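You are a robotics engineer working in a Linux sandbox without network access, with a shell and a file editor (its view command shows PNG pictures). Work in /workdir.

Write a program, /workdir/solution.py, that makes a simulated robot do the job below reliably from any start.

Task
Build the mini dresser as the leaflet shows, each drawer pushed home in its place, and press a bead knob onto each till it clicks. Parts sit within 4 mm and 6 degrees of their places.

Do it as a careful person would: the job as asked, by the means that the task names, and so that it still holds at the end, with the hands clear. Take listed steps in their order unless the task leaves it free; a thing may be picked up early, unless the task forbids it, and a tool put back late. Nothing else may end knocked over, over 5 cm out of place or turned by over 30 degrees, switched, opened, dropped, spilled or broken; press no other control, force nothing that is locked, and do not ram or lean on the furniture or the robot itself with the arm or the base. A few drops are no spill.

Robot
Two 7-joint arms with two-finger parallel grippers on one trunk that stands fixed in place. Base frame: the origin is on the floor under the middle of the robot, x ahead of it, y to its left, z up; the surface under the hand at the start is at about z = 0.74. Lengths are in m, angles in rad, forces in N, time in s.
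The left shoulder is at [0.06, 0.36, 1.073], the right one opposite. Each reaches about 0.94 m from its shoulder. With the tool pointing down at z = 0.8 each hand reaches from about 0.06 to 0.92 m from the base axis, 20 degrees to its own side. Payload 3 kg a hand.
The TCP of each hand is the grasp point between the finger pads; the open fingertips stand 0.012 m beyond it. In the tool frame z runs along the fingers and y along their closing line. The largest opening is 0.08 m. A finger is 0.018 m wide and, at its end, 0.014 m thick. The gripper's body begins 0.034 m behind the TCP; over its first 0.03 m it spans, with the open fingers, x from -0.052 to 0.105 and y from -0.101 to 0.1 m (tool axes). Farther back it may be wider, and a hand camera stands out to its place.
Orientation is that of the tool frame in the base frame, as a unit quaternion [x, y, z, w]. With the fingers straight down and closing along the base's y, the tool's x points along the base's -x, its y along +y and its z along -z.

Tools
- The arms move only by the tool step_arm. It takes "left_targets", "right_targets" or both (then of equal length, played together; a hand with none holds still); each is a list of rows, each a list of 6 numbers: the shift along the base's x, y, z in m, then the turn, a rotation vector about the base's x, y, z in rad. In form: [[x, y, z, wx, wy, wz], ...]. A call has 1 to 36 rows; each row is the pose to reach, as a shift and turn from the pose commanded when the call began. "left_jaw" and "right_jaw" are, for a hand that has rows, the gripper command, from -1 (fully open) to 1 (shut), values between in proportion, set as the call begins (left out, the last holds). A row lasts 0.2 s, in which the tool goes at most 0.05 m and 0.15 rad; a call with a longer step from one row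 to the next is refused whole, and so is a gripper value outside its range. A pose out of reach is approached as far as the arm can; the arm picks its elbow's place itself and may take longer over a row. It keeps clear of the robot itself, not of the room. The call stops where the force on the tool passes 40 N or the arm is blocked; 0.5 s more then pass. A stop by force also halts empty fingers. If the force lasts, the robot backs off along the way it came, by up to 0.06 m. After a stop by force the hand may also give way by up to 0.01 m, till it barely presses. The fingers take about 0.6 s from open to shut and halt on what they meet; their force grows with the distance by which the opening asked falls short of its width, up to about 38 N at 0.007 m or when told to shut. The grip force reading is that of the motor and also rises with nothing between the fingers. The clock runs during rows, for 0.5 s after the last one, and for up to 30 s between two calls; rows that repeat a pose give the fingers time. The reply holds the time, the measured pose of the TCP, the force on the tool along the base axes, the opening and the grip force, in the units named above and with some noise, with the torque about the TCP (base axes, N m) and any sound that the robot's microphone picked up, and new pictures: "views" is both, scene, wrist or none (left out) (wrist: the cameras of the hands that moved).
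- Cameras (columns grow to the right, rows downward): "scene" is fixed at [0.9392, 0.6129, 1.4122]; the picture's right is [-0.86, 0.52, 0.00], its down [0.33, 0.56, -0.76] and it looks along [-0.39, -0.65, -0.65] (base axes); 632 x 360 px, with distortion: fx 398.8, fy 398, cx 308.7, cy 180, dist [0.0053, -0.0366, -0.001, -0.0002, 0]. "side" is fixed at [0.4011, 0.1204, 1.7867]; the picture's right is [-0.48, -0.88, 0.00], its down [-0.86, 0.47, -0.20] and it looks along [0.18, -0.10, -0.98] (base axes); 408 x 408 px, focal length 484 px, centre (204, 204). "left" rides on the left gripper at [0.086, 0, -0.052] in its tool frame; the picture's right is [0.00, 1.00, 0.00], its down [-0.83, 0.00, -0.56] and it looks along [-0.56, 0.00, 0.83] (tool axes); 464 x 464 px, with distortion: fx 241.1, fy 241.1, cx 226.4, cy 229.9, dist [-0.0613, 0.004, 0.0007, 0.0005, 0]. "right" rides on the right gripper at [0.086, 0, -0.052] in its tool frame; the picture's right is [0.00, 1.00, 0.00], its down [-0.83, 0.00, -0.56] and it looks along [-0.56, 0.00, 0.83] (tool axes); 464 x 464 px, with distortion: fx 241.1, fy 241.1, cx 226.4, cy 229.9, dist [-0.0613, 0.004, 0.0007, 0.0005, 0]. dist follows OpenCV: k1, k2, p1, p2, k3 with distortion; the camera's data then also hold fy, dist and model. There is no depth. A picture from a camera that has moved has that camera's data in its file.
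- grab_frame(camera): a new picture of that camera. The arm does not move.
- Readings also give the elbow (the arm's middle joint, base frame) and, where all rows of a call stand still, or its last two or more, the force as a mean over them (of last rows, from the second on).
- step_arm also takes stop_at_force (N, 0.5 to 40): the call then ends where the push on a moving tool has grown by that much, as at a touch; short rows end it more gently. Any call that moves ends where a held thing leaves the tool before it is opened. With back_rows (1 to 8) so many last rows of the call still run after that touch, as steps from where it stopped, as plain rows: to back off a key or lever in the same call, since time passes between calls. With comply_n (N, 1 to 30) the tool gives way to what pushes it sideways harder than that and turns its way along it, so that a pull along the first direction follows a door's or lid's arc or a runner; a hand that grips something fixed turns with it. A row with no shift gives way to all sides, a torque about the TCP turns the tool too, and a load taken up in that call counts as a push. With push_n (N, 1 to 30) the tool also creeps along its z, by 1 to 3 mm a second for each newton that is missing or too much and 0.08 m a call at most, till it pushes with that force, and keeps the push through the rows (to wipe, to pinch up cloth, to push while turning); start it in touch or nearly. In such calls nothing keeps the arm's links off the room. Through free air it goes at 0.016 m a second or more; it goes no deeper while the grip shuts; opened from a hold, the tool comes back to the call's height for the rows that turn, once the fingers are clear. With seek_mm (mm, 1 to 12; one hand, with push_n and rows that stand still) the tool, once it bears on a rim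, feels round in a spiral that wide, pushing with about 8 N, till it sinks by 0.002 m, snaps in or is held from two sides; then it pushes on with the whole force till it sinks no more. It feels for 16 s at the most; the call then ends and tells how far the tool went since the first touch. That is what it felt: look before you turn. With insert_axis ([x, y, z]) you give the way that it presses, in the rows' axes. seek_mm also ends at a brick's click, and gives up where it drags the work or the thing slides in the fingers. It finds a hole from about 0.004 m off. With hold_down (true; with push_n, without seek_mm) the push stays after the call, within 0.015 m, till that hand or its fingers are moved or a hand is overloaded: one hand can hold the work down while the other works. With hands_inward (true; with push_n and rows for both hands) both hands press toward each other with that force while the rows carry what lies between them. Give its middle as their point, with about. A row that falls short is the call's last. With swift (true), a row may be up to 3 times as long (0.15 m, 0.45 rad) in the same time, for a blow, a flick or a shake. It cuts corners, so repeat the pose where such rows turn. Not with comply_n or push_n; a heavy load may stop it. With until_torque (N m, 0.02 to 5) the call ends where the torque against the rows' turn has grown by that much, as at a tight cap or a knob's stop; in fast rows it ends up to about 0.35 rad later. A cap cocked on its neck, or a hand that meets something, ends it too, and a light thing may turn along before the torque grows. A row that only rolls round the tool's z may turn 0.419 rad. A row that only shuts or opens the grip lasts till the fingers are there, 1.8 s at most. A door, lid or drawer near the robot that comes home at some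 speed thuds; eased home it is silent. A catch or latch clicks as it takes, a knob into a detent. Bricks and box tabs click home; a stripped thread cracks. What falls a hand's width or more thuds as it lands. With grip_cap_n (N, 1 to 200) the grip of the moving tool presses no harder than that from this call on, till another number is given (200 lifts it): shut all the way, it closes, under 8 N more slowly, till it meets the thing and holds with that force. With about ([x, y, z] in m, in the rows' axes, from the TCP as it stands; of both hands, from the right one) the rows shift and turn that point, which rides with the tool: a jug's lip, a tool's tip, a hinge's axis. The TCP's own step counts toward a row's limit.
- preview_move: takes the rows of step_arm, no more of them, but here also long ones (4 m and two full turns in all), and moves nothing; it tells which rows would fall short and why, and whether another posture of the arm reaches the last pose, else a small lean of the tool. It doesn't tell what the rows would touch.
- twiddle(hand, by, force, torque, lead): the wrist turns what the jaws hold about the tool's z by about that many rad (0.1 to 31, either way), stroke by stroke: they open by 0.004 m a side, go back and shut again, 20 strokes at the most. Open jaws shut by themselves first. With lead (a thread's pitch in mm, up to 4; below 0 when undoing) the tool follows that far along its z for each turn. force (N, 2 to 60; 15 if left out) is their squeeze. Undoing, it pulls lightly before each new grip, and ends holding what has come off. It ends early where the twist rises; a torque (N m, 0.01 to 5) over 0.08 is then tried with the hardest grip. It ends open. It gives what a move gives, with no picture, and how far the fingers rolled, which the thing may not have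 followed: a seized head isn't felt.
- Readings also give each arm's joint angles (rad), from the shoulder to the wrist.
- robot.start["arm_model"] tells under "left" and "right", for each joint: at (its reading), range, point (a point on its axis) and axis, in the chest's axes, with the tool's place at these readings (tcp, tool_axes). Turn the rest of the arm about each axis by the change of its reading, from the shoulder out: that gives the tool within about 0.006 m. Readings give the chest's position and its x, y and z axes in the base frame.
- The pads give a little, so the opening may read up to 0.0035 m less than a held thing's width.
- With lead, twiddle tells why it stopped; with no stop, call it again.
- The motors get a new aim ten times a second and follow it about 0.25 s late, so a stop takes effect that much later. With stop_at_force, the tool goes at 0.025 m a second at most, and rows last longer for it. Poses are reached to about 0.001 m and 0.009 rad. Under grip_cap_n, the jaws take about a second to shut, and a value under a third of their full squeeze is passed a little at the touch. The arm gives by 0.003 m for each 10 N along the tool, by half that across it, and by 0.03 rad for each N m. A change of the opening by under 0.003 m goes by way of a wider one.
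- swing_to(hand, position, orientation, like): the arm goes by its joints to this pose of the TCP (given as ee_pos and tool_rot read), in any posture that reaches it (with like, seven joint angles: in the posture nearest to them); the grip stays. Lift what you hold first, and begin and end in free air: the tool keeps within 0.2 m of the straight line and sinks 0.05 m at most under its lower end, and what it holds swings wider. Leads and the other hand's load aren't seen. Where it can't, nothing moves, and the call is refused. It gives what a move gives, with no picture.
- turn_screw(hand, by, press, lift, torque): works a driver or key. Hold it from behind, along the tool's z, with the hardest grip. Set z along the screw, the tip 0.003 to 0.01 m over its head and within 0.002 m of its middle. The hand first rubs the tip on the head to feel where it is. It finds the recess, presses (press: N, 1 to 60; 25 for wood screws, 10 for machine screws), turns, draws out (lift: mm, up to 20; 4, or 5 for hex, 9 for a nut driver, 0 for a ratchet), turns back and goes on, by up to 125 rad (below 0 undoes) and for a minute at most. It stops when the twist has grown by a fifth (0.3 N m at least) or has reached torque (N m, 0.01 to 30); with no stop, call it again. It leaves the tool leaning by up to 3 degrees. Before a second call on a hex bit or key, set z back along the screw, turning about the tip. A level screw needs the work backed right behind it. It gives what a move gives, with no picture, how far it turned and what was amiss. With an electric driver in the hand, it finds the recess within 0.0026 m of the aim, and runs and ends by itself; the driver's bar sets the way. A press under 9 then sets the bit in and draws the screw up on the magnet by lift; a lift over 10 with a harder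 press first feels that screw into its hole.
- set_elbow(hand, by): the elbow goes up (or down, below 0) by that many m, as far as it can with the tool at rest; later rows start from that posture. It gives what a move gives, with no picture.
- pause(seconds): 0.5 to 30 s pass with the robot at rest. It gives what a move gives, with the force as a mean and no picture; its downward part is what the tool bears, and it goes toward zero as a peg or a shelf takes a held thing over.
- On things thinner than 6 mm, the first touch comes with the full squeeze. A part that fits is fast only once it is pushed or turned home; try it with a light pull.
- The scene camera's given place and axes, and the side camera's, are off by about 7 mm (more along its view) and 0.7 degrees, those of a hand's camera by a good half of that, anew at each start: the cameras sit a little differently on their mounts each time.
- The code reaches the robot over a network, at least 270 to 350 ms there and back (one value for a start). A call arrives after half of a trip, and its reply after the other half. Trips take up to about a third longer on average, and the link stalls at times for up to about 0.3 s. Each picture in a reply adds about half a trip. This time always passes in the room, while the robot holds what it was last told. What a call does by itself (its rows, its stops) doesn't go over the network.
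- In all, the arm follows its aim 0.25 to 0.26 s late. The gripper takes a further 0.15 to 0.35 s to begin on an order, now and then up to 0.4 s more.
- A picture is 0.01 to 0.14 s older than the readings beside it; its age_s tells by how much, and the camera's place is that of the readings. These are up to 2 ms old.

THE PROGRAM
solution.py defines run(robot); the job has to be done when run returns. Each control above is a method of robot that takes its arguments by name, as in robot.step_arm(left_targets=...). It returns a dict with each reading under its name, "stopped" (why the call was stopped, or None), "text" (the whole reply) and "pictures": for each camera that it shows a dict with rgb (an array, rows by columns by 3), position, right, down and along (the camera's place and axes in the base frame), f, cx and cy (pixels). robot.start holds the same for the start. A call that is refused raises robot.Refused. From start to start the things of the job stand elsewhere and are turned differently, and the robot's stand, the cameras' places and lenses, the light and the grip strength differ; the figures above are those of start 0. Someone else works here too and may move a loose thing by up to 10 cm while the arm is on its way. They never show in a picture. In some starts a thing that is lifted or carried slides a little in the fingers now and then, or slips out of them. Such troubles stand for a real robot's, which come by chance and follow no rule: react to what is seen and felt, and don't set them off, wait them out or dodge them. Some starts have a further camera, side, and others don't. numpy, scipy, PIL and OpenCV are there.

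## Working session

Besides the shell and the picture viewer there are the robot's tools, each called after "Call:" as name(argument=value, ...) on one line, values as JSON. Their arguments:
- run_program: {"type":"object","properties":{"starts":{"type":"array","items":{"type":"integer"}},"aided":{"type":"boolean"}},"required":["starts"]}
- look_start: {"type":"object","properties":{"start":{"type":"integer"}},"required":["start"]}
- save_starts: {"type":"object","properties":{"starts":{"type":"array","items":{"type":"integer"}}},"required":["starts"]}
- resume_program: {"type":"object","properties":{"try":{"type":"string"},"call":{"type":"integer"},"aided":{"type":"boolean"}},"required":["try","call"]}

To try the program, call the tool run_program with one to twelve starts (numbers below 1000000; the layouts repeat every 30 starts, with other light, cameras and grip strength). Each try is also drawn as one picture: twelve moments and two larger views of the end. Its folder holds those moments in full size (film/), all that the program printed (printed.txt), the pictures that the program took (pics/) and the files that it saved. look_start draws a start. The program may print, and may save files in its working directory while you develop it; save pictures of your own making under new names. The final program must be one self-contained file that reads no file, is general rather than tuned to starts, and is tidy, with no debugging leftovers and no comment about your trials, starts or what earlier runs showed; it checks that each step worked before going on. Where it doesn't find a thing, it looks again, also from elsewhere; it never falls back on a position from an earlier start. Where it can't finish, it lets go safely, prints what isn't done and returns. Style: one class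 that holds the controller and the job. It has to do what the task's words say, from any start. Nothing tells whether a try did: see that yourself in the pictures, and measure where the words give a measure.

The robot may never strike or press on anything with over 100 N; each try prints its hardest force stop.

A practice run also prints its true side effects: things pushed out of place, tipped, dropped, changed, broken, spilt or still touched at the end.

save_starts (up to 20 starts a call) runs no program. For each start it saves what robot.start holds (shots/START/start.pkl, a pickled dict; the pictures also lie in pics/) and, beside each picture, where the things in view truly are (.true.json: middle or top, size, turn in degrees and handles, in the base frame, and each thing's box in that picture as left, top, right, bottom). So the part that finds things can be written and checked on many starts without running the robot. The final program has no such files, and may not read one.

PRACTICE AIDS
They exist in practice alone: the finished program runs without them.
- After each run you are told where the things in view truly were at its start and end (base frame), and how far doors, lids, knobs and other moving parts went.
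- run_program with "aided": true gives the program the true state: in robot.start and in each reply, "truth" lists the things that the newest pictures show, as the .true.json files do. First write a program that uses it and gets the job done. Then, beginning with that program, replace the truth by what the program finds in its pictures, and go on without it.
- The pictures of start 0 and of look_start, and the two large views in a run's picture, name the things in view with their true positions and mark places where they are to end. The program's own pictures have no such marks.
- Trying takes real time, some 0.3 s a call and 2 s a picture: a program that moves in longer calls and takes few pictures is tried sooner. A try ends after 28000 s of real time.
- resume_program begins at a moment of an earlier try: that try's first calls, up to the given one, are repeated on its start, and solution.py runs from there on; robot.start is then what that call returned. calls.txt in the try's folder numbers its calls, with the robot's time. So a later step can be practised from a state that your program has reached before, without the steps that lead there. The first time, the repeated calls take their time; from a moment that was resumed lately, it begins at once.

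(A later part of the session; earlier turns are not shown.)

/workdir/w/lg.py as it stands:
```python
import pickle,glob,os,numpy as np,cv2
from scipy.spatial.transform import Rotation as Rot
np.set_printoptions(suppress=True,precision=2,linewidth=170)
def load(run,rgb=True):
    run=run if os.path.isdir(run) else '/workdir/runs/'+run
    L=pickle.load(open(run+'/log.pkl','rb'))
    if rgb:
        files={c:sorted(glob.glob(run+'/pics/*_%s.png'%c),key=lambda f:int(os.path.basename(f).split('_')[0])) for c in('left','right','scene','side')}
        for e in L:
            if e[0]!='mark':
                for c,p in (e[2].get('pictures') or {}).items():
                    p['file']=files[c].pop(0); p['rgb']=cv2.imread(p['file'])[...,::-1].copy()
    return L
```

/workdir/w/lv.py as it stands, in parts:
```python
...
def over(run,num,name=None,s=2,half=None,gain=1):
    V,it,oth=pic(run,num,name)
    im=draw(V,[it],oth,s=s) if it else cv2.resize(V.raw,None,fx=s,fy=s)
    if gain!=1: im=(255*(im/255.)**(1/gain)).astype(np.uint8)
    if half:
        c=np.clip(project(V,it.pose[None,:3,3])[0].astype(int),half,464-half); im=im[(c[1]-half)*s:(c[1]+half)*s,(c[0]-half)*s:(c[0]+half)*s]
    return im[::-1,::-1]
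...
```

```bash
cd /workdir/w && cat src/a_geo.py src/b_kit.py
```

```text
from contextlib import suppress
from copy import copy
from functools import lru_cache
from itertools import combinations, product, takewhile
from types import SimpleNamespace

import cv2
import numpy as np
from scipy.spatial import ConvexHull
from scipy.spatial.transform import Rotation

MM = 0.001
DEG = np.pi / 180
UNITS = np.repeat([MM, DEG], 3)
X, Y, Z = np.eye(3)
DOWN = np.diag([-1.0, 1.0, -1.0])


# ---------------------------------------------------------------- poses

def frame(position=(0, 0, 0), rotation=np.eye(3)):
    pose = np.eye(4)
    pose[:3, :3], pose[:3, 3] = rotation, position
    return pose


def twist(vector):
    """Pose from a shift and a rotation vector."""
    return frame(vector[:3], cv2.Rodrigues(np.array(vector[3:], float))[0])


def at(x=0.0, y=0.0, z=0.0, yaw=0.0, pitch=0.0, roll=0.0):
    """Pose from millimetres and degrees."""
    return frame(np.array([x, y, z]) * MM, Rotation.from_euler('ZYX', [yaw, pitch, roll], degrees=True).as_matrix())


def tool(x=0.0, y=0.0, z=0.0, yaw=0.0, tilt=0.0, roll=0.0):
    """Hand pointing down, turned by yaw, then leaned towards +x by tilt and towards +y by roll (mm, degrees)."""
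    turn = Rotation.from_euler('XYZ', [roll, -tilt, yaw], degrees=True).as_matrix()
    return frame(np.array([x, y, z]) * MM, turn @ DOWN)


def coordinates(pose, middle):
    """The arguments of tool for a pose, with the yaw within half a turn of middle."""
    roll, tilt, yaw = Rotation.from_matrix(pose[:3, :3] @ DOWN).as_euler('XYZ', degrees=True)
    return np.r_[pose[:3, 3] / MM, (yaw - middle + 180) % 360 + middle - 180, -tilt, roll]


def inverse(pose):
    return frame(-pose[:3, 3] @ pose[:3, :3], pose[:3, :3].T)


def apply(pose, points):
    return np.asarray(points) @ pose[:3, :3].T + pose[:3, 3]


def moved(pose, shift):
    return frame(pose[:3, 3] + shift, pose[:3, :3])


def raised(pose, height):
    return moved(pose, height * MM * Z)


def gap(start, end):
    """Shift and rotation vector that lead from one pose to another."""
    return np.r_[end[:3, 3] - start[:3, 3], Rotation.from_matrix(end[:3, :3] @ start[:3, :3].T).as_rotvec()]


def stepped(pose, step):
    """A pose changed by a shift and a rotation vector, as gap gives them."""
    return frame(pose[:3, 3] + step[:3], twist(step)[:3, :3] @ pose[:3, :3])


def offset(reference, pose):
    """Shift in mm and turn in degrees of a pose, in the axes of a reference."""
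    return gap(np.eye(4), inverse(reference) @ pose) / UNITS


def apart(one, other):
    """Distance in mm and angle in degrees between two poses."""
    return np.linalg.norm(offset(one, other).reshape(2, 3), axis=1)


def unit(vectors):
    return vectors / (np.linalg.norm(vectors, axis=-1, keepdims=True) + 1e-12)


# ---------------------------------------------------------------- shapes

# Typical log(R/G), log(G/B) of each material.
CHROMA = {'wood': (0.17, 0.23), 'white': (0.02, -0.05), 'yellow': (0.09, 0.69), 'orange': (0.45, 0.53),
          'teal': (-0.69, 0.1), 'blue': (-0.52, -0.47), 'purple': (0.35, -0.58), 'pink': (0.6, -0.33),
          'brown': (0.38, 0.1), 'groove': (0.09, 0.69), 'hand': (0.0, 0.0)}
PAINTS = list(CHROMA)


def solid(corners, paint, faces=None):
    """Convex body with corners in mm; faces may give the paint of the two faces across one axis."""
    corners = np.array(corners, float) * MM
    planes = np.unique(ConvexHull(corners).equations.round(7) + 0.0, axis=0)
    touches = np.abs(corners @ planes[:, :3].T + planes[:, 3]) < 1e-6
    edges = [(corners[i], corners[j]) for i, j in combinations(range(len(corners)), 2)
             if (touches[i] & touches[j]).sum() > 1]
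    paints = np.full(len(planes), PAINTS.index(paint))
    if faces:
        paints[np.abs(planes[:, :3] @ faces[0]) > 0.99] = PAINTS.index(faces[1])
    return SimpleNamespace(corners=corners, planes=planes, edges=np.array(edges), paints=paints)


def box(x, y, z, paint, faces=None):
    """Each extent is a (low, high) pair or a half width."""
    return solid(list(product(*[span if np.ndim(span) else (-span, span) for span in (x, y, z)])), paint, faces)


def thing(name, paint, solids, **more):
    corners = np.vstack([body.corners for body in solids])
    outline = np.vstack([np.linspace(a, b, int(np.linalg.norm(b - a) / (4 * MM)) + 2)
                         for body in solids for a, b in body.edges])
    return SimpleNamespace(name=name, paint=paint, solids=solids, corners=corners, outline=outline, pose=None,
                           loose=False, handled=False, oriented=False,
                           radius=np.linalg.norm(corners, axis=1).max(), **more)


def cast(things, origin, rays):
    """First surface met by each unit ray: distance, index of the thing, paint and normal."""
    hit = SimpleNamespace(depth=np.full(len(rays), 9.0), index=np.full(len(rays), -1),
                          paint=np.zeros(len(rays), int), normal=np.zeros((len(rays), 3)))
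    for index, item in enumerate(things):
        start, local = apply(inverse(item.pose), origin), rays @ item.pose[:3, :3]
        near = np.flatnonzero(start @ start - (local @ start) ** 2 < item.radius ** 2)
        local = local[near]
        for body in item.solids if len(near) else ():
            slope = local @ body.planes[:, :3].T + 1e-12
            reach = -(body.planes[:, :3] @ start + body.planes[:, 3]) / slope
            enter = np.where(slope < 0, reach, -9.0)
            first = enter.max(1)
            met = (first > 0) & (first < np.where(slope < 0, 9.0, reach).min(1)) & (first < hit.depth[near])
            face, ray = enter[met].argmax(1), near[met]
            hit.depth[ray], hit.index[ray], hit.paint[ray] = first[met], index, body.paints[face]
            hit.normal[ray] = body.planes[face, :3] @ item.pose[:3, :3].T
    return hit


def clearance(movers, things):
    """Least distance between two groups of things, up to 2 cm; negative where they overlap."""
    least = 0.02
    for pair in product(movers, things):
        if np.linalg.norm(pair[0].pose[:3, 3] - pair[1].pose[:3, 3]) < pair[0].radius + pair[1].radius + least:
            for one, other in pair, pair[::-1]:
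                points = apply(inverse(one.pose) @ other.pose, other.outline)
                points = points[((points > one.corners.min(0) - least) & (points < one.corners.max(0) + least)).all(1)]
                for body in one.solids if len(points) else ():
                    least = min(least, (points @ body.planes[:, :3].T + body.planes[:, 3]).max(1).min())
    return least


# ---------------------------------------------------------------- pictures

MOUNT = frame([0.0863, 0, -0.0518], Rotation.from_euler('ZY', [90, 0], degrees=True).as_matrix())
MOUNT[:3, :3] = Rotation.from_euler('Y', -34.22, degrees=True).as_matrix() @ MOUNT[:3, :3]


def viewpoint(target, distance, yaw=0.0, lean=0.0):
    """Tool pose whose camera looks at a point from a distance in mm."""
    pose = at(yaw=yaw) @ tool(tilt=lean)
    return moved(pose, target - apply(pose @ MOUNT, distance * MM * Z))


def project(view, points, camera=None):
    """Pixels of points in the base frame; points far outside the field of view are sent off the picture."""
    camera = view.camera if camera is None else camera
    local = (points - camera[:3, 3]) @ camera[:3, :3]
    x, y = np.clip(local[:, :2] / np.maximum(local[:, 2:], 1e-4), -1.5, 1.5).T
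    k1, k2, p1, p2, k3 = view.distortion
    r = x * x + y * y
    radial = 1 + r * (k1 + r * (k2 + r * k3))
    return np.c_[x * radial + 2 * p1 * x * y + p2 * (r + 2 * x * x),
                 y * radial + 2 * p2 * x * y + p1 * (r + 2 * y * y)] * view.focal + view.centre


def sight(view, pixels):
    """Unit rays through pixels, in the base frame."""
    flat = ((np.reshape(pixels, (-1, 1, 2)) - view.centre) / view.focal).astype(np.float64)
    flat = cv2.undistortPoints(flat, np.eye(3), view.distortion).reshape(-1, 2)
    return unit(np.c_[flat, np.ones(len(flat))]) @ view.camera[:3, :3].T


def on_level(view, pixels, height):
    """Where the rays through pixels meet a level plane."""
    rays, origin = sight(view, pixels), view.camera[:3, 3]
    return origin + rays * ((height - origin[2]) / np.minimum(rays[:, 2], -0.02))[:, None]


def develop(picture):
    """A picture with its lens data, its camera's given pose, and its log-chroma planes, balanced on the board."""
    rgb = cv2.GaussianBlur(picture['rgb'].astype(np.float32), (0, 0), 0.7)
    logs = np.log(cv2.GaussianBlur(rgb, (0, 0), 0.7) + 4)
    chroma = logs[..., :2] - logs[..., 1:]
    wooden = (np.abs(chroma - CHROMA['wood']) < 0.11).all(2)
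    level = np.median(rgb.max(2))
    if wooden.mean() > 0.03:
        chroma += np.float32(CHROMA['wood']) - np.median(chroma[wooden], 0)
        level = np.percentile(rgb[wooden].max(1), 70)
    chroma *= 0.7 / np.maximum(np.linalg.norm(chroma, axis=2, keepdims=True), 0.7)
    left, _, right = np.linalg.svd(np.array([picture['right'], picture['down'], picture['along']]).T)
    given = frame(picture['position'], left @ right)
    return SimpleNamespace(rgb=rgb, chroma=chroma, level=level, given=given, camera=given,
                           size=np.array(rgb.shape[1::-1]), centre=np.array([picture['cx'], picture['cy']]),
                           focal=np.array([picture['f'], picture.get('fy', picture['f'])]),
                           distortion=np.array(picture.get('dist', np.zeros(5)), float), blind=[], masks={})


def find_edges(view, item, others, reach):
    """Pairs the visible edges of a thing with the edges in the picture within reach pixels of them.

    Returns points in the thing's frame, the pixels found for them, the edge normals there,
    and how many points were looked for.
    """
    edges = np.vstack([body.edges for body in item.solids])
    ends = project(view, apply(item.pose, edges.reshape(-1, 3))).reshape(-1, 2, 2)
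    length = np.linalg.norm(ends[:, 1] - ends[:, 0], axis=1)
    counts = np.where(length < 4, 0, np.clip(length / 4, 3, 30)).astype(int)
    which = np.repeat(np.arange(len(edges)), counts)
    share = np.concatenate([np.arange(1, count + 1) / (count + 1) for count in counts])
    direction = edges[which, 1] - edges[which, 0]
    local = edges[which, 0] + share[:, None] * direction
    points, tangent, origin = apply(item.pose, local), unit(direction) @ item.pose[:3, :3].T, view.camera[:3, 3]
    pixels, distance = project(view, points), np.linalg.norm(points - origin, axis=1)
    aside = unit(np.cross(tangent, points - origin)) * (1.3 * distance / view.focal[0])[:, None]
    scene = [item] + others + view.blind
    on, before, after = (cast(scene, origin, unit(points + side * aside - origin)) for side in (0, -1, 1))
    mine = [(hit.index == 0) & (hit.depth < distance + 0.02) for hit in (before, after)]
    step = np.array(list(CHROMA.values()))
    step = step[after.paint] - step[before.paint]
    contrast = np.linalg.norm(step, axis=1)
    differ = ((before.paint != after.paint) | ((before.normal * after.normal).sum(1) < 0.8)
              | (np.abs(before.depth - after.depth) > 0.02))
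    keep = ((on.depth > distance - 0.7 * MM) & (mine[0] | mine[1]) & differ
            & (pixels > 4).all(1) & (pixels < view.size - 5).all(1))
    for hit in before, after:
        keep &= (hit.index == 0) | (hit.depth > distance - 3 * MM)
    if reach > 2.5 and (keep & (contrast > 0.3)).sum() > 0.3 * keep.sum():
        keep &= contrast > 0.3
    local, points, pixels, step, contrast = (a[keep] for a in (local, points, pixels, step, contrast))
    if not keep.any():
        return local, pixels, pixels, 0
    along = unit(project(view, points + tangent[keep] * 1e-4) - pixels)
    normal = along[:, ::-1] * [1, -1]
    normal *= np.sign(((project(view, points + aside[keep]) - pixels) * normal).sum(1))[:, None]

    offsets = np.arange(-reach - 2, reach + 2.01, 0.5)

    def profile(image):
        line = pixels[:, None] + offsets[:, None] * normal[:, None]
        return np.mean([cv2.remap(image, (line + side * along[:, None]).astype(np.float32), None, cv2.INTER_CUBIC,
                                  borderMode=cv2.BORDER_REPLICATE) for side in (-1, 0, 1)], 0)

    rgb, chroma = profile(view.rgb), profile(view.chroma)
    slope = np.linalg.norm(rgb[:, 2:] - rgb[:, :-2], axis=2)[:, 2:-2]
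    peak = (slope[:, 1:-1] >= slope[:, :-2]) & (slope[:, 1:-1] >= slope[:, 2:]) & (slope[:, 1:-1] > 2.5)
    fitting = ((chroma[:, 8:] - chroma[:, :-8]) * step[:, None]).sum(2) / (contrast[:, None] ** 2 + 1e-9)
    fitting = np.where(contrast[:, None] > 0.3, np.clip(fitting - 0.05, 0, 0.6), 1)
    merit = peak * np.sqrt(slope[:, 1:-1]) * fitting * np.exp(-0.5 * (offsets[4:-4] / reach) ** 2)
    row, best = np.arange(len(merit)), merit.argmax(1)
    a, b, c = (slope[row, best + i] for i in range(3))
    shift = offsets[4:-4][best] + 0.25 * (a - c) / np.minimum(a - 2 * b + c, -1e-6)
    found = merit[row, best] > 0
    return local[found], (pixels + shift[:, None] * normal)[found], normal[found], len(found)


def solve(misfit, spread, guess, scale):
    """Robust least squares for pixel misfits, with a prior of the given spread about zero."""
    free = np.flatnonzero(spread)
    guess = guess.copy()
    errors = misfit(guess)
    slopes = np.array([(misfit(guess + 1e-6 * np.eye(len(guess))[i]) - errors) * 1e6 for i in free])
    prior, change = 1 / np.asarray(spread)[free] ** 2, np.zeros(len(free))
    for width in scale * np.array([3, 2, 1.5, 1, 1, 1]):
        weighted = slopes / (1 + ((errors + change @ slopes) / width) ** 2) / max(scale, 0.7) ** 2
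        change = -np.linalg.solve(weighted @ slopes.T + np.diag(prior), weighted @ errors + prior * guess[free])
    guess[free] += change
    return guess


# ---------------------------------------------------------------- the kit

def clipped(a, b, cut_a, cut_b):
    """Outline of a rectangle with half sizes a and b whose corners are cut off."""
    return [(u * s, v * t) for u, v in ((a, b - cut_b), (a - cut_a, b)) for s in (-1, 1) for t in (-1, 1)]


def grooves(level, half):
    """The four grooves of the plinth or the top, as dark marks on its face."""
    z = (level - 0.02, level + 0.02)
    return ([box((-45.5, 35.5), (y - half, y + half), z, 'groove') for y in (-60.5, 0, 60.5)]
            + [box((41.5 - half, 41.5 + half), 64, z, 'groove')])


def panel_shape(half, rails=()):
    body = solid([(x, y, z) for x, z in clipped(half, 57, 2, 2) for y in (-2.5, 2.5)], 'wood', (Y, 'purple'))
    return [body] + [solid([(x * end, y * side, z) for x, z in ((34, -4), (27.5, 1)) for end in (-1, 1)
                            for y in (2.5, 8.5)], 'wood') for side in rails]


def drawer_shape(paint):
    return [box((-37.5, -32.5), 27, 21, paint), box((42.5, 45.5), 26, (-21, 14), paint),
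            box((-32.5, 45.5), (23, 26), (-21, 14), paint), box((-32.5, 45.5), (-26, -23), (-21, 14), paint),
            box((-32.5, 42.5), 23, (-20.9, -18), paint, (Z, 'white')), box((-44.8, -37.5), 2.1, 2.1, 'brown')]


def bead_shape():
    rings = ((8.5, 8.1), (-5, 8.1), (-8.6, 5.7))
    return [solid([(x, y, z) for x, r in rings for y, z in clipped(r, r, 0.586 * r, 0.586 * r)], 'brown')]


def make_kit():
    """The parts by name. Each has its seat in the plinth's frame: top centre, x to the back, y to the left."""
    shelf = [solid([(x, y, z) for x, y in clipped(41.5, 27, 7, 2.5) for z in (-2.5, 2.5)], 'wood', (Z, 'white'))]
    top = [box(53, 76, 6, 'yellow'), box(6.5, 22, (6, 21), 'wood')] + grooves(-6, 5.5)
    kit = [thing('plinth', 'yellow', [box(53, 76, (-18, 0), 'yellow')] + grooves(0, 3), seat=at(), rest=18),
           thing('back panel', 'purple', panel_shape(63.5), seat=at(41.5, 0, 43, yaw=90), rest=57),
           thing('right panel', 'purple', panel_shape(40, [1]), seat=at(-5, -60.5, 43), rest=57),
           thing('middle panel', 'purple', panel_shape(40, [1, -1]), seat=at(-5, 0, 43), rest=57),
           thing('left panel', 'purple', panel_shape(40, [-1]), seat=at(-5, 60.5, 43), rest=57),
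           thing('right shelf', 'white', shelf, seat=at(-3.5, -30.25, 46.5), rest=11.5),
           thing('left shelf', 'white', shelf, seat=at(-3.5, 30.25, 46.5), rest=11.5),
           thing('top', 'yellow', top, seat=at(0, 0, 98), rest=6)]
    places = {'pink': (30.25, 21), 'teal': (-30.25, 21), 'orange': (30.25, 70), 'blue': (-30.25, 70)}
    kit += [thing(f'{paint} drawer', paint, drawer_shape(paint), seat=at(-6.5, y, z), rest=21)
            for paint, (y, z) in places.items()]
    kit += [thing(f'{paint} knob', 'brown', bead_shape(), seat=at(-53, y, z), rest=8.1)
            for paint, (y, z) in places.items()]
    return {part.name: part for part in kit}


@lru_cache(None)
def hand_shape(opening):
    """The gripper with its camera and wrist, in the tool frame; opening in mm."""
    half = opening / 2
    shank = ((9.5, 1, -7), (9.5, 15, -7), (12, 3, -35), (12, 28, -35))
    fingers = [body for side in (-1, 1) for body in (
        box(9.5, sorted((side * half, side * (half + 14))), (-7, 12), 'hand'),
        solid([(x * end, side * (half + y), z) for x, y, z in shank for end in (-1, 1)], 'hand'))]
    palm = solid([(x * end, y, z) for x, z in ((20, -34), (30, -90)) for end in (-1, 1) for y in (-101, 101)], 'hand')
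    camera = solid([(x, y, z) for x, z in ((96, -46), (113, -70), (95, -83), (77, -59)) for y in (-13, 13)], 'hand')
    return thing('hand', 'hand', fingers + [palm, camera, box((-52, -20), 17, (-90, -43), 'hand'),
                                            box(50, 50, (-240, -90), 'hand')])
```

```bash
cd /workdir/w && cat src/c_fit.py; cat rec.py; cat lv.py
```

```text
# ---------------------------------------------------------------- finding and measuring

# Doubt about the pose of a flat part that may lie propped up on something.
PROPPED = (5, 5, 8, 6, 6, 4)


def refine(item, views, others, spread, reaches=(6, 3, 1.5, 1.5)):
    """Moves a thing onto its edges in the pictures; spread is its doubt in mm and degrees along its own axes.

    Returns the share of its visible edges that were found in place.
    """
    spread = spread * UNITS
    prior, guess, support = item.pose, np.zeros(6), 0.0
    for reach in reaches:
        found = [find_edges(view, item, others, reach) for view in views]

        def misfit(change):
            pose = prior @ twist(change)
            return np.concatenate([((project(view, apply(pose, local)) - pixels) * normals).sum(1)
                                   for view, (local, pixels, normals, _) in zip(views, found)])

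        guess = solve(misfit, spread, guess, max(0.35, reach / 5))
        item.pose = prior @ twist(guess)
        support = (np.abs(misfit(guess)) < 0.8).sum() / max(sum(edges[3] for edges in found), 12)
    return support


def paint_mask(view, paint):
    """True where a picture shows this paint."""
    if paint not in view.masks:
        a, b = view.chroma[..., 0], view.chroma[..., 1]
        light = np.clip(view.rgb.max(2), 0, 255).astype(np.uint8)
        if paint == 'white':
            mask = np.linalg.norm(view.chroma - CHROMA['white'], axis=2) < 0.14
        elif paint == 'brown':
            mask = (light < 0.57 * view.level) & (a > b + 0.02) & (a > 0.15) & (b > -0.08) & (a < 0.58)
        else:
            hues = np.array([np.arctan2(*CHROMA[name][::-1]) for name in PAINTS[2:8]])
            mask = np.cos(np.arctan2(b, a)[..., None] - hues).argmax(2) == PAINTS.index(paint) - 2
            mask &= np.hypot(a, b) > (0.53 if paint in ('yellow', 'orange') else 0.35)
            if paint == 'yellow':
                mask &= light > 0.55 * cv2.dilate(light, np.ones((7, 7)))
        view.masks[paint] = mask
    return view.masks[paint]


def overlap(item, view, others):
    """How well a thing accounts for its paint in the picture, from 0 to 1."""
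    corners = project(view, apply(item.pose, item.corners))
    low, high = corners.min(0), corners.max(0)
    margin = 0.1 * (high - low).max()
    low, high = np.maximum(low - margin, 0).astype(int), np.minimum(high + margin, view.size).astype(int)
    if (high - low < 5).any():
        return 0.0
    step = int(np.sqrt((high - low).prod() / 1500)) + 1
    pixels = np.mgrid[low[0]:high[0]:step, low[1]:high[1]:step].reshape(2, -1).T
    hit = cast([item] + others + view.blind, view.camera[:3, 3], sight(view, pixels))
    due = (hit.index == 0) & (hit.paint == PAINTS.index(item.paint))
    seen = paint_mask(view, item.paint)[pixels[:, 1], pixels[:, 0]] & (hit.index <= 0)
    return (due & seen).sum() / max((due | seen).sum(), 30)


def halves(view, pixels, floor):
    """Splits a patch in which two things may touch."""
    flat = on_level(view, pixels, floor)[:, :2]
    flat -= flat.mean(0)
    first = flat @ np.linalg.eigh(flat.T @ flat)[1][:, 1] > 0
    for _ in range(8):
        one, other = flat[first].mean(0), flat[~first].mean(0)
        first = (flat - (one + other) / 2) @ (one - other) > 0
    return [pixels[first], pixels[~first]]


def patches(view, paint, others, floor):
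    """Pixels of each patch of a paint that the other things do not account for."""
    labels = cv2.connectedComponents(paint_mask(view, paint).astype(np.uint8), connectivity=4)[1]
    for label in 1 + np.flatnonzero(np.bincount(labels.ravel())[1:] > 25):
        whole = np.argwhere(labels == label)[:, ::-1]
        for pixels in [whole] + (halves(view, whole, floor) if paint == 'yellow' else []):
            sample = pixels[::len(pixels) // 100 + 1]
            if (cast(others + view.blind, view.camera[:3, 3], sight(view, sample)).index < 0).mean() > 0.4:
                yield pixels


def standing_guesses(item, view, pixels, floor):
    """Poses of a panel on edge whose top edge bounds a patch."""
    foot = view.camera[:2, 3]
    flat = (on_level(view, pixels, floor + 2 * item.rest * MM)[:, :2] - foot).astype(np.float32)
    hull = cv2.approxPolyDP(cv2.convexHull(flat), 4 * MM, True)[:, 0]
    a, b = max(zip(hull, np.roll(hull, -1, 0)), key=lambda side: np.linalg.det(side))
    along = unit(b - a)
    middle = foot + (a + b) / 2 + 3 * MM * along[::-1] * [1, -1]
    if abs(np.linalg.norm(b - a) / np.ptp(item.corners[:, 0]) - 1) > 0.25:
        return []
    along *= np.sign(along @ item.seat[:2, 0])
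    return [at(*middle / MM, floor / MM + item.rest, np.arctan2(along[1], along[0]) / DEG)]


def lying_guesses(item, view, pixels, floor):
    """Poses of a thing at rest, one for each turn, whose outline is centred on a patch."""
    def middle(points):
        hull = cv2.moments(cv2.convexHull(points.astype(np.float32)))
        return on_level(view, np.array([hull['m10'], hull['m01']]) / (hull['m00'] + 1e-9), level)[0], hull['m00']

    level = floor + item.rest * MM
    centre, area = middle(pixels)
    guesses = []
    for yaw in range(-180, 180, 10):
        pose = moved(at(yaw=yaw), centre)
        drawn, due = middle(project(view, apply(pose, item.corners)))
        if 0.45 < area / (due + 1) < 1.5:
            guesses.append(moved(pose, centre - drawn))
    return guesses


def spot(item, view, others, floor, allowed=lambda position: True):
    """Searches a whole picture for a thing at rest. Returns a score from 0 to 1 and the best pose."""
    trial, found = copy(item), [(0.0, None)]
    standing = item.paint == 'purple'

    def rated(pose):
        trial.pose = pose
        return overlap(trial, view, others)

    for pixels in patches(view, item.paint, others, floor):
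        guesses = (standing_guesses if standing else lying_guesses)(item, view, pixels, floor)
        if guesses and allowed(guesses[0][:3, 3]):
            guess = max(guesses, key=rated)
            for yaw in [0] if standing else range(0, 360, 45 if item.paint == 'brown' else 180):
                if rated(guess @ at(yaw=yaw)) > 0.3:
                    support = refine(trial, [view], others, (8, 8, 1, 0, 0, 15), (10, 5, 2.5, 1.5))
                    if item.name == 'top' or item.paint == 'white' and item.handled:
                        support = refine(trial, [view], others, PROPPED, (8, 5, 2.5, 1.5, 1.5))
                    found.append((support * overlap(trial, view, others), trial.pose))
    return max(found, key=lambda pair: pair[0])


def calibrate(views, plinth):
    """Fits the camera's error on its mount together with the plinth's place. Returns the error and the support."""
    spread = np.r_[(4, 4, 7, 0.8, 0.8, 0.8) * UNITS, (20, 20, 0, 0, 0, 5) * UNITS]
    prior, guess = plinth.pose, np.zeros(12)
    for reach in 16, 8, 4, 2, 1.5:
        found = [find_edges(view, plinth, [], reach) for view in views]

        def misfit(change):
            mount, pose = twist(change[:6]), prior @ twist(change[6:])
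            return np.concatenate([((project(view, apply(pose, local), view.given @ mount) - pixels) * normals).sum(1)
                                   for view, (local, pixels, normals, _) in zip(views, found)])

        guess = solve(misfit, spread, guess, max(0.3, reach / 5))
        plinth.pose = prior @ twist(guess[6:])
        for view in views:
            view.camera = view.given @ twist(guess[:6])
    return twist(guess[:6]), (np.abs(misfit(guess)) < 0.8).sum() / max(sum(edges[3] for edges in found), 12)


def shade(view, pose, points):
    """Mean brightness at points given in mm in a thing's frame."""
    pixels = project(view, apply(pose, np.array(points) * MM)).astype(np.float32)
    return cv2.remap(view.rgb, pixels[None], None, cv2.INTER_LINEAR, borderMode=cv2.BORDER_REPLICATE).mean()


# ---- development recorder (not part of the final program) ----
import pickle as _pickle, time as _time


class _Rec:
    def __init__(s, robot):
        s._r = robot; s.Refused = robot.Refused; s.start = robot.start
        s.log = [('start', {}, s._slim(robot.start), _time.time(), _time.process_time())]

    def _slim(s, r):
        r = dict(r)
        r['pictures'] = {k: {a: b for a, b in p.items() if a != 'rgb'} for k, p in (r.get('pictures') or {}).items()}
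        return r

    def __getattr__(s, name):
        def call(**kw):
            try:
                r = getattr(s._r, name)(**kw)
            except s.Refused as e:
                s.log.append((name, kw, {'refused': str(e)}, _time.time(), _time.process_time())); raise
            s.log.append((name, kw, s._slim(r), _time.time(), _time.process_time()))
            return r
        return call

    def mark(s, *a):
        s.log.append(('mark', {}, a, _time.time(), _time.process_time()))

    def save(s):
        _pickle.dump(s.log, open('log.pkl', 'wb'))
# lv.py run [regex of step] [-a all calls] [-f fits]
import sys,re
from vt import *
np.set_printoptions(suppress=True,precision=1,linewidth=200,formatter={'float':lambda x:'%.1f'%x})
def extra(t): return ' | '.join(l for l in t.split('\n') if not l.startswith(('left_','right_','chest','time_s','stops so far','left joints','right joints'))).replace('the force on the tool changed by as much as was asked','TOUCH').split('; the commanded')[0]
def show(run,pat='.',allc=False,fits=False):
    L=load(run,False); step='survey'; n=-1; P=np.eye(4); K=make_kit(); truth=None
    for e in L:
        if e[0]!='mark':
            n+=1; r=e[2]
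            if r.get('pictures'): truth=r.get('truth')
            if not re.search(pat,step): continue
            t=r.get('refused') or extra(r.get('text',''))
            if e[0]=='step_arm':
                h='left' if 'left_targets' in e[1] else 'right'
                if 'refused' in r: print('  #%d'%n,t); continue
                if allc or (t and 'TOUCH' not in t) :
                    T=frame(r[h+'_ee_pos'],Rot.from_quat(r[h+'_tool_rot']).as_matrix())
                    print('  #%d %.0fs %s r%d'%(n,r['time_s'],h[0],len(e[1][h+'_targets'])),coordinates(inverse(P)@T,-70 if h=='left' else 70),'F',np.array(r[h+'_wrist_force']),'w%.1f'%(r[h+'_gripper_width']*1e3),t[:230],('q '+str(np.round(r[h+'_joint angles'],2).tolist())) if t and 'TOUCH' not in t and 'heard' not in t else '')
            elif e[0]=='preview_move' and 'short' in t: print('  #%d preview'%n,t[:200])
            continue
        a=e[2]
        if a[0]=='step': step=a[1]
        if a[0] in('cal','fit') and a[1]=='plinth' and a[3] is not None: P=a[3]
        if not re.search(pat,step): continue
        if a[0] in('aim','view','anchor','short','mount'): continue
        if a[0] in('fit','spot','cal'):
            if fits or a[4]<0.4 or a[0]=='spot':
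                ref=P@K[a[1]].seat; o=offset(ref,a[3]); tr=''
                if truth:
                    c=apply(a[3],(K[a[1]].corners.min(0)+K[a[1]].corners.max(0))/2); t=min(truth,key=lambda t:np.linalg.norm(t['centre']-c)); tr='err %s'%((c-t['centre'])*1e3)
                print('   %s %s %.2f v%s'%(a[0],a[1],a[4],a[5]),'seat' if abs(o[:3]).max()<120 else 'at',o if abs(o[:3]).max()<120 else offset(P,a[3]),tr)
        else: print(('#%d '%n if a[0]=='step' else '   ')+' '.join(str(np.array(x)).replace('\n','') if not isinstance(x,(str,float,np.floating)) else ('%.2f'%x if not isinstance(x,str) else x) for x in a))
def pic(run,num,name=None,reach=None,s=2,kind=None):
    L=load(run,False); K=make_kit(); files={c:sorted(glob.glob('/workdir/runs/%s/pics/*_%s.png'%(run,c)),key=lambda f:int(os.path.basename(f).split('_')[0])) for c in('left','right')}
    pics={}; V=None; best=None
    for e in L:
        if e[0]!='mark':
            for c,p in (e[2].get('pictures') or {}).items():
                if c in files: pics[c]=(p,files[c].pop(0))
        elif e[2][0]=='view' and e[2][1]==num:
            a=e[2]; p,f=pics[a[2]]; p=dict(p,rgb=cv2.imread(f)[...,::-1].copy()); V=develop(p); V.raw=p['rgb']; V.camera=a[3]; V.file=f
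            for pose,o in a[4]: b=copy(hand_shape(round(o))); b.pose=pose; V.blind.append(b)
        elif e[2][0]=='anchor' and e[2][1]==num: V.camera=e[2][2]
        elif e[2][0] in('fit','spot','cal') and num in e[2][5] and (name is None or e[2][1]==name): best=e[2]
    if best:
        for k,p in best[6].items(): K[k].pose=p
        it=K[best[1]]; it.pose=best[3]; it.prior=best[2]
        return V,it,[k for k in K.values() if k.pose is not None and k is not it]
    return V,None,[]
def over(run,num,name=None,s=2,half=None,gain=1):
    V,it,oth=pic(run,num,name)
    im=draw(V,[it],oth,s=s) if it else cv2.resize(V.raw,None,fx=s,fy=s)
    if gain!=1: im=(255*(im/255.)**(1/gain)).astype(np.uint8)
    if half:
        c=np.clip(project(V,it.pose[None,:3,3])[0].astype(int),half,464-half); im=im[(c[1]-half)*s:(c[1]+half)*s,(c[0]-half)*s:(c[0]+half)*s]
    return im[::-1,::-1]
if __name__=='__main__':
    A=[a for a in sys.argv[1:] if a[0]!='-']
    show(A[0],A[1] if A[1:] else '.','-a' in sys.argv,'-f' in sys.argv)
```

```bash
cd /workdir/w && python lv.py 019_start60 'back panel' -f -a | cut -c1-220
```

```text
#32 step back panel 0
  #33 89s r r20 [-152.4 -230.5 210.1 61.0 17.3 28.2] F [1.0 0.0 0.7] w80.1  
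  #35 95s l r21 [-94.6 230.9 138.5 -90.2 -0.1 -9.0] F [0.0 -0.1 -0.2] w23.7  
   fit back panel 0.85 v[17] at [-64.9 189.5 38.5 -0.0 0.1 90.0] err [0.0 -0.6 -0.1]
  #38 97s l r2 [-63.2 231.3 119.4 -90.1 -0.3 -9.0] F [-1.1 0.3 0.2] w23.7  
  #39 100s l r9 [-65.6 230.0 78.4 -90.2 -0.1 -9.0] F [0.2 0.0 -0.2] w23.7  
  #40 102s l r5 [-63.9 229.7 73.7 -90.2 -0.1 -9.0] F [0.7 -0.9 0.4] w23.7  
  #41 103s l r1 [-65.5 231.0 73.2 -89.6 0.2 -9.4] F [-0.1 -0.1 0.3] w23.7  
  #42 105s l r2 [-65.6 230.9 73.1 -89.7 0.2 -9.4] F [-0.1 -0.3 0.8] w4.2  
  #43 106s l r4 [-63.9 231.8 97.3 -89.6 0.3 -9.3] F [0.3 -0.2 -0.3] w4.2  
  #44 109s l r12 [-64.1 212.3 98.4 -89.7 0.3 -9.3] F [-0.2 0.0 1.1] w4.2 stopped in row 3 (left hand): TOUCH 
   fit plinth 0.76 v[18] seat [0.0 0.0 0.0 0.0 0.0 0.0] err [69.7 0.0 7.4]
   fit back panel 0.57 v[18, 19] at [-62.9 173.7 56.1 4.2 -4.5 90.1] err [0.3 -5.5 5.5]
   slid back panel [2.7 0.0 -8.0 0.1 -5.9 -0.0]
  #47 112s l r2 [-70.0 212.2 102.7 -90.3 0.1 -15.0] F [1.2 0.0 0.1] w4.2  
  #48 121s l r12 [-52.7 26.1 99.5 -90.1 -0.3 -14.9] F [-1.5 -0.1 -1.2] w4.3 stopped in row 9 (left hand): TOUCH 
   fit plinth 0.67 v[20] seat [0.0 0.0 0.0 0.0 0.0 0.0] err [69.8 -0.2 7.4]
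   fit back panel 0.48 v[20, 21] seat [-15.0 95.5 18.2 0.9 -0.1 -0.3] err [-0.1 -3.4 6.5]
   slid back panel [4.0 0.5 -7.8 0.6 -6.0 0.0]
  #51 127s l r16 [-124.8 -13.8 101.8 -90.0 0.3 -15.1] F [0.2 -0.2 -0.6] w4.2  
  #52 132s l r6 [-54.2 3.4 103.1 -90.2 0.3 -15.3] F [-0.8 0.1 0.2] w4.3 stopped in row 3 (left hand): TOUCH 
   fit plinth 0.57 v[22] seat [0.0 0.0 0.0 0.0 0.0 0.0] err [-0.9 0.0 0.4]
   fit back panel 0.47 v[22, 23] seat [-36.4 96.0 22.0 0.2 0.2 -0.1] err [0.6 -1.5 6.4]
   slid back panel [5.8 0.3 -7.5 0.5 -6.1 0.0]
  #55 134s l r1 [-55.3 3.0 101.8 -90.3 0.7 -15.2] F [-0.8 0.0 -0.5] w4.2  
  #56 136s l r4 [-54.2 3.2 101.9 -90.4 0.3 -15.2] F [-1.4 0.1 -0.3] w4.3 stopped in row 1 (left hand): TOUCH 
   fit plinth 0.54 v[24] seat [0.0 0.0 0.0 0.0 0.0 0.0] err [-1.5 0.1 0.4]
   fit back panel 0.51 v[24, 25] seat [-34.5 95.8 20.8 0.4 0.0 -0.1] err [0.2 0.5 6.2]
   slid back panel [8.0 0.5 -7.1 0.8 -6.1 0.0]
  #59 138s l r1 [-54.6 2.8 101.0 -90.3 0.8 -15.2] F [-1.6 0.5 0.3] w4.3  
   setback back panel something is in the way of the back panel
#59 step back panel 1
  #60 140s l r4 [-54.1 3.1 100.9 -90.3 0.8 -15.2] F [-1.7 -1.0 -0.1] w4.3 stopped in row 1 (left hand): TOUCH 
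   fit plinth 0.53 v[26] seat [0.0 0.0 0.0 0.0 0.0 0.0] err [-1.2 0.0 0.4]
   fit back panel 0.48 v[26, 27] seat [-34.5 96.1 19.7 0.1 0.0 -0.1] err [0.2 0.5 6.1]
   slid back panel [7.8 0.6 -7.2 0.9 -6.1 0.0]
  #63 142s l r1 [-54.0 3.3 100.6 -90.3 0.5 -15.2] F [-3.3 0.3 -0.2] w4.3  
  #64 144s l r4 [-54.0 3.3 100.7 -90.2 0.8 -15.1] F [-1.7 -1.1 -0.8] w4.3 stopped in row 1 (left hand): TOUCH 
   fit plinth 0.58 v[28] seat [0.0 0.0 0.0 0.0 0.0 0.0] err [-1.1 0.1 0.4]
   fit back panel 0.51 v[28, 29] seat [-34.3 95.9 20.0 0.3 0.0 -0.1] err [-0.5 0.8 6.3]
   slid back panel [7.8 0.6 -7.1 1.0 -6.1 0.0]
  #67 146s l r1 [-54.5 3.7 100.6 -90.3 0.8 -15.3] F [-2.9 -1.7 0.4] w4.3  
  #68 148s l r4 [-53.5 4.0 100.7 -90.4 0.5 -15.4] F [-2.2 -1.0 -0.9] w4.3 stopped in row 1 (left hand): TOUCH 
   fit plinth 0.58 v[30] seat [0.0 0.0 0.0 0.0 0.0 0.0] err [-1.0 0.2 0.4]
   fit back panel 0.53 v[30, 31] seat [-34.0 95.7 19.9 0.6 0.2 -0.2] err [-0.2 0.1 6.3]
   slid back panel [7.5 0.7 -7.1 1.1 -6.0 0.1]
  #71 150s l r1 [-54.6 4.5 100.7 -90.3 0.8 -15.4] F [-1.8 -0.8 -0.2] w4.3  
  #72 152s l r4 [-53.7 4.4 100.7 -90.3 0.6 -15.3] F [-1.6 0.1 0.9] w4.3 stopped in row 1 (left hand): TOUCH 
   fit plinth 0.57 v[32] seat [0.0 0.0 0.0 0.0 0.0 0.0] err [-1.0 0.2 0.4]
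   fit back panel 0.48 v[32, 33] seat [-33.6 95.8 19.9 0.5 0.3 -0.3] err [-0.2 0.4 6.2]
   slid back panel [7.1 0.7 -7.0 1.1 -5.9 0.1]
  #75 154s l r1 [-54.5 5.3 100.6 -90.4 0.7 -15.3] F [-2.5 -0.6 0.4] w4.3  
   setback back panel something is in the way of the back panel
#75 step back panel 2
  #76 156s l r4 [-53.9 5.5 100.4 -90.4 0.6 -15.1] F [-1.8 -0.4 -1.2] w4.3 stopped in row 1 (left hand): TOUCH 
   fit plinth 0.58 v[34] seat [0.0 0.0 0.0 0.0 0.0 0.0] err [-1.0 0.1 0.4]
   fit back panel 0.49 v[34, 35] seat [-32.5 95.9 19.8 0.3 0.1 -0.2] err [-0.4 0.6 6.1]
   slid back panel [7.4 0.6 -6.9 0.9 -5.9 0.0]
  #79 158s l r1 [-54.8 6.4 100.6 -90.3 0.8 -15.2] F [-1.1 -0.6 1.0] w4.3  
  #80 160s l r4 [-53.8 6.5 100.5 -90.3 0.6 -15.1] F [-2.0 -0.7 1.0] w4.3 stopped in row 1 (left hand): TOUCH 
   fit plinth 0.58 v[36] seat [0.0 0.0 0.0 0.0 0.0 0.0] err [-1.1 0.3 0.4]
   fit back panel 0.48 v[36, 37] seat [-31.7 95.8 19.8 0.3 0.2 -0.3] err [-0.4 0.5 6.1]
   slid back panel [7.3 0.6 -6.9 1.0 -5.9 0.0]
  #83 162s l r1 [-54.2 6.5 100.4 -90.4 0.7 -15.2] F [-3.1 -1.1 0.5] w4.3  
  #84 164s l r4 [-53.5 7.0 100.4 -90.3 0.5 -15.0] F [-2.2 -0.8 -1.1] w4.3 stopped in row 1 (left hand): TOUCH 
   fit plinth 0.58 v[38] seat [0.0 0.0 0.0 0.0 0.0 0.0] err [-1.0 0.3 0.4]
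   fit back panel 0.49 v[38, 39] seat [-31.2 95.8 19.6 0.5 0.2 -0.4] err [-0.2 -0.1 6.0]
   slid back panel [7.2 0.7 -6.9 1.1 -5.9 0.1]
  #87 167s l r1 [-54.4 7.5 100.2 -90.6 0.8 -15.2] F [-2.0 -1.1 0.5] w4.3  
  #88 168s l r4 [-54.2 7.4 100.2 -90.4 0.7 -15.1] F [-1.4 -0.1 0.6] w4.3 stopped in row 1 (left hand): TOUCH 
   fit plinth 0.58 v[40] seat [0.0 0.0 0.0 0.0 0.0 0.0] err [-1.1 0.4 0.4]
   fit back panel 0.44 v[40, 41] seat [-32.5 96.1 18.7 0.2 0.9 -0.3] err [-0.6 -1.2 6.0]
   slid back panel [5.6 0.7 -7.8 1.0 -5.2 0.1]
  #91 171s l r1 [-54.4 7.3 100.7 -90.4 0.9 -14.5] F [-2.4 -1.2 -0.5] w4.3  
   setback back panel something is in the way of the back panel
#91 step back panel 3
  #92 172s l r4 [-53.2 7.7 101.5 -90.3 0.5 -14.4] F [-2.9 -1.4 -0.5] w4.3 stopped in row 1 (left hand): TOUCH 
   fit plinth 0.59 v[42] seat [0.0 0.0 0.0 0.0 0.0 0.0] err [-0.9 0.2 0.4]
   fit back panel 0.51 v[42, 43] seat [-29.5 95.5 19.4 0.7 0.3 -0.3] err [0.2 0.5 5.7]
   slid back panel [7.6 0.8 -7.7 1.2 -5.0 0.1]
  #95 175s l r1 [-54.7 7.9 101.1 -90.6 1.0 -14.3] F [-3.1 -0.7 -0.6] w4.3  
  #96 176s l r4 [-53.5 7.7 101.0 -90.5 0.6 -14.1] F [-4.1 -0.4 0.5] w4.3 stopped in row 1 (left hand): TOUCH 
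   fit plinth 0.59 v[44] seat [0.0 0.0 0.0 0.0 0.0 0.0] err [-1.0 0.2 0.4]
   fit back panel 0.53 v[44, 45] seat [-30.3 95.7 17.1 0.6 1.8 -0.2] err [-0.2 -0.1 3.5]
   slid back panel [7.0 0.9 -9.7 1.3 -3.4 0.1]
  #99 179s l r1 [-54.4 6.6 102.9 -90.3 1.0 -12.6] F [-3.2 -1.3 -1.6] w4.3  
  #100 180s l r4 [-54.2 6.9 102.8 -90.3 1.0 -12.6] F [-2.9 -1.0 -0.5] w4.3 stopped in row 1 (left hand): TOUCH 
   fit plinth 0.63 v[46] seat [0.0 0.0 0.0 0.0 0.0 0.0] err [-0.8 0.3 0.4]
   fit back panel 0.62 v[46, 47] seat [-30.3 95.8 16.8 0.4 1.3 -0.2] err [0.0 -0.2 2.1]
   slid back panel [6.9 0.8 -10.6 1.2 -2.1 0.1]
  #103 183s l r1 [-54.0 5.0 104.2 -90.5 0.9 -11.5] F [-4.8 0.1 -0.8] w4.3  
  #104 184s l r4 [-52.6 5.1 104.3 -90.2 0.5 -11.4] F [-3.6 -1.0 -0.8] w4.3 stopped in row 1 (left hand): TOUCH 
   fit plinth 0.65 v[48] seat [0.0 0.0 0.0 0.0 0.0 0.0] err [-0.7 -0.1 -0.6]
   fit back panel 0.57 v[48, 49] seat [-30.6 95.4 18.1 0.9 -0.7 -0.3] err [-0.4 0.1 3.4]
   slid back panel [6.8 1.0 -10.0 1.4 -3.0 0.1]
  #107 187s l r1 [-54.8 6.1 103.5 -90.5 1.3 -11.8] F [-2.6 0.5 -0.3] w4.3  
   setback back panel something is in the way of the back panel
#107 step back panel 4
  #108 189s l r4 [-54.2 5.9 103.2 -90.5 1.0 -11.8] F [-3.7 -0.9 -0.9] w4.3 stopped in row 1 (left hand): TOUCH 
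   fit plinth 0.62 v[50] seat [0.0 0.0 0.0 0.0 0.0 0.0] err [-1.0 0.2 0.4]
   fit back panel 0.61 v[50, 51] seat [-30.5 95.9 16.5 0.3 0.9 -0.2] err [-0.2 -0.5 2.8]
   slid back panel [7.3 0.9 -10.6 1.4 -1.8 0.1]
  #111 191s l r1 [-54.2 4.8 105.6 -90.4 1.2 -11.3] F [-3.2 -1.4 0.1] w4.3  
  #112 193s l r4 [-53.6 4.8 105.4 -90.4 0.8 -10.9] F [-1.9 -0.7 -1.2] w4.3 stopped in row 1 (left hand): TOUCH 
   fit plinth 0.65 v[52] seat [0.0 0.0 0.0 0.0 0.0 0.0] err [-0.8 0.3 0.4]
   fit back panel 0.75 v[52, 53] seat [-30.7 95.8 16.6 0.6 2.2 -0.2] err [0.1 0.4 1.0]
   slid back panel [7.5 0.9 -12.6 1.3 0.3 0.1]
  #115 196s l r1 [-53.1 2.9 110.0 -90.7 1.7 -8.8] F [0.9 0.6 0.1] w4.3  
  #116 200s l r4 [40.9 18.2 108.1 -90.5 1.5 -8.7] F [0.5 -0.2 -0.3] w4.2  
   fit plinth 0.68 v[54] seat [0.0 0.0 0.0 0.0 0.0 0.0] err [-0.0 0.1 0.4]
   fit back panel 0.81 v[54, 55] seat [-15.1 0.3 18.5 -1.4 -0.8 0.2] err [0.1 -0.1 0.9]
   slid back panel [7.0 -0.1 -11.8 0.2 -0.5 0.1]
  #119 203s l r2 [41.5 34.0 106.9 -90.0 0.2 -9.6] F [-0.6 0.9 0.1] w4.2  
  #120 205s l r10 [43.1 34.6 104.8 -90.0 0.3 -9.5] F [0.3 -0.2 0.6] w4.2 stopped in row 4 (left hand): TOUCH 
   lower back panel [0.3 -1.7 15.7 -0.1 -0.0 0.2] [0.3 -0.2 0.6]
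   creep [4.0 0.0 -0.0] [-0.6 -0.2 0.3]
  #121 206s l r2 [42.2 35.3 104.7 -90.0 0.2 -9.6] F [-0.2 0.4 -0.9] w4.2  
   creep [3.9 -0.7 0.9] [0.9 0.4 -0.2]
  #122 208s l r2 [43.1 34.7 104.6 -89.9 0.1 -9.3] F [-2.4 1.5 2.6] w4.2  
   creep [3.8 -0.1 0.0] [-2.6 1.5 -2.4]
  #123 209s l r2 [41.9 34.4 102.3 -90.0 0.1 -9.5] F [0.2 0.2 -0.3] w4.2  
   creep [1.5 0.2 1.2] [0.3 0.2 0.2]
  #124 210s l r2 [43.0 34.5 102.5 -89.9 -0.1 -9.5] F [-2.6 -0.1 0.6] w4.2  
   creep [1.7 0.1 0.1] [-0.6 -0.1 -2.6]
  #125 212s l r2 [42.6 34.6 101.6 -89.9 -0.1 -9.5] F [-0.8 -0.3 0.8] w4.3  
   creep [0.8 0.0 0.5] [-0.8 -0.3 -0.8]
  #126 213s l r2 [42.5 34.6 101.5 -89.9 -0.1 -9.5] F [-1.3 0.4 -0.6] w4.2  
   creep [0.7 0.0 0.6] [0.6 0.4 -1.3]
  #127 214s l r2 [42.7 35.0 100.5 -89.9 -0.1 -9.6] F [-1.9 -0.4 1.1] w4.2  
   creep [-0.3 -0.4 0.4] [-1.1 -0.4 -1.9]
  #128 216s l r7 [42.7 34.7 91.0 -89.9 0.1 -9.5] F [-1.1 1.1 1.3] w4.3 stopped in row 7 (left hand): TOUCH 
   lower back panel [0.4 -1.2 1.9 0.1 -0.0 0.3] [-1.1 1.1 1.3]
  #129 218s l r2 [43.3 34.0 90.9 -89.9 0.1 -9.5] F [0.1 0.0 0.0] w24.7  
  #130 220s l r4 [43.7 36.1 145.7 -89.9 0.1 -9.5] F [-0.2 -0.2 -0.3] w24.7  
   fit plinth 0.82 v[56] seat [0.0 0.0 0.0 0.0 0.0 0.0] err [0.1 -0.2 0.4]
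   fit back panel 0.72 v[56, 57] seat [0.4 -0.1 0.8 0.2 0.3 0.1] err [-0.3 0.2 1.1]
```

```bash
cd /workdir/w && cat vt.py | head -60; python -c "
from lv import *
a=[over('019_start60',n,'back panel',s=2) for n in (24,25)]
cv2.imwrite('o.png',np.hstack(a)[...,::-1])
"
```

```text
from lg import *
for _f in('a_geo','b_kit','c_fit'): exec(compile(open('/workdir/w/src/%s.py'%_f).read(),_f,'exec'))
def views(run):
    L=load(run); out=[]; tag='start'; O=None; last=None
    for e in L:
        if e[0]=='mark':
            if e[2][0]=='tag': tag=e[2][1]
            if e[2][0]=='O': O=e[2][1]
            continue
        if 'time_s' in e[2]: last=e[2]
        for c,p in (e[2].get('pictures') or {}).items():
            v=develop(p); v.hand=c; v.tag=tag; v.truth=e[2].get('truth'); v.raw=p['rgb']; v.last=last; v.file=p['file']; out.append(v)
    return out,O
def draw(v,items,others=[],s=3,reach=None,crop=True):
    im=cv2.resize(v.raw,None,fx=s,fy=s,interpolation=cv2.INTER_CUBIC); allp=[]
    for it in items:
        loc,px,n,cnt=find_edges(v,it,[o for o in others+items if o is not it],reach or 1.5)
        if not len(loc): continue
        q=project(v,apply(it.pose,loc)); allp.append(q)
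        for a,b in zip(q,px):
            cv2.circle(im,tuple(((a+.5)*s*16-8).astype(int)),12,(255,0,0),-1,cv2.LINE_AA,4)
            if reach: cv2.circle(im,tuple(((b+.5)*s*16-8).astype(int)),12,(0,255,255),-1,cv2.LINE_AA,4)
    return im
def ortho(v,o,a,b,ra,rb,res=0.2):
    A,B=np.meshgrid(np.arange(ra[0],ra[1],res),np.arange(rb[0],rb[1],res))
    uv=project(v,(np.array(o)+MM*(A[...,None]*np.array(a)+B[...,None]*np.array(b))).reshape(-1,3)).reshape(*A.shape,2).astype(np.float32)
    im=cv2.remap(v.raw,uv,None,cv2.INTER_CUBIC)
    for t in np.arange(np.ceil(ra[0]/10)*10,ra[1],10):
        u=int(round((t-ra[0])/res)); im[::5,u:u+1]=255; cv2.putText(im,'%d'%t,(u+1,10),0,0.35,(255,0,0),1)
    for t in np.arange(np.ceil(rb[0]/10)*10,rb[1],10):
        u=int(round((t-rb[0])/res)); im[u:u+1,::5]=255; cv2.putText(im,'%d'%t,(1,u-1),0,0.35,(255,0,0),1)
    return im
def save(n,im): cv2.imwrite(n,np.ascontiguousarray(im[...,::-1]))
def calib(vv,pl,others=[],sp=None):
    spread=np.r_[[4*MM]*3,[0.8*DEG]*3,20*MM,20*MM,2*MM,0,0,5*DEG] if sp is None else sp
    x=np.zeros(12); P0=pl.pose.copy()
    for reach in(16,8,4,2,1.5):
        pl.pose=P0@twist(x[6:])
        for v in vv: v.camera=v.given@twist(x[:6])
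        E=[find_edges(v,pl,others,reach) for v in vv]
        def mis(x):
            P=P0@twist(x[6:]); C=twist(x[:6])
            return np.concatenate([((project(v,apply(P,e[0]),v.given@C)-e[1])*e[2]).sum(1) for v,e in zip(vv,E)])
        x=solve(mis,spread,x,max(0.3,reach/5))
    pl.pose=P0@twist(x[6:]); r=mis(x)
    return x,r,E
def cviews(n):
    vs,O=views('012_start%s'%n); cors=pickle.load(open('/workdir/w/cors.pkl','rb'))
    vs=[v for v in vs if v.hand in('left','right')]
    for v in vs: v.camera=v.given@cors[str(n),v.hand][0]
    return vs,O,cors[str(n),'left'][1]

def truekit(O,P,vs):
    K=make_kit(); K['plinth'].pose=P; o=frame(O+[0,0,.748])
    for n,a in{'back panel':at(-65,190,57,90),'right panel':at(25,140,57),'middle panel':at(25,190,57),'left panel':at(25,240,57),'right shelf':at(-110,335,11.5),'left shelf':at(15,335,11.5),
        'pink drawer':at(-117,-245,21),'teal drawer':at(8,-155,21),'orange drawer':at(-117,-155,21),'blue drawer':at(8,-245,21),
        'pink knob':at(-153.5,-335,8.1),'teal knob':at(-93.5,-335,8.1),'orange knob':at(-33.5,-335,8.1),'blue knob':at(26.5,-335,8.1)}.items(): K[n].pose=o@a
    t=[t for v in vs for t in v.truth or [] if t['name']=='dresser top'][0]
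    K['top'].pose=at(t['centre'][0]*1e3,t['centre'][1]*1e3,754,t['yaw']+90)
    for v in vs:
```

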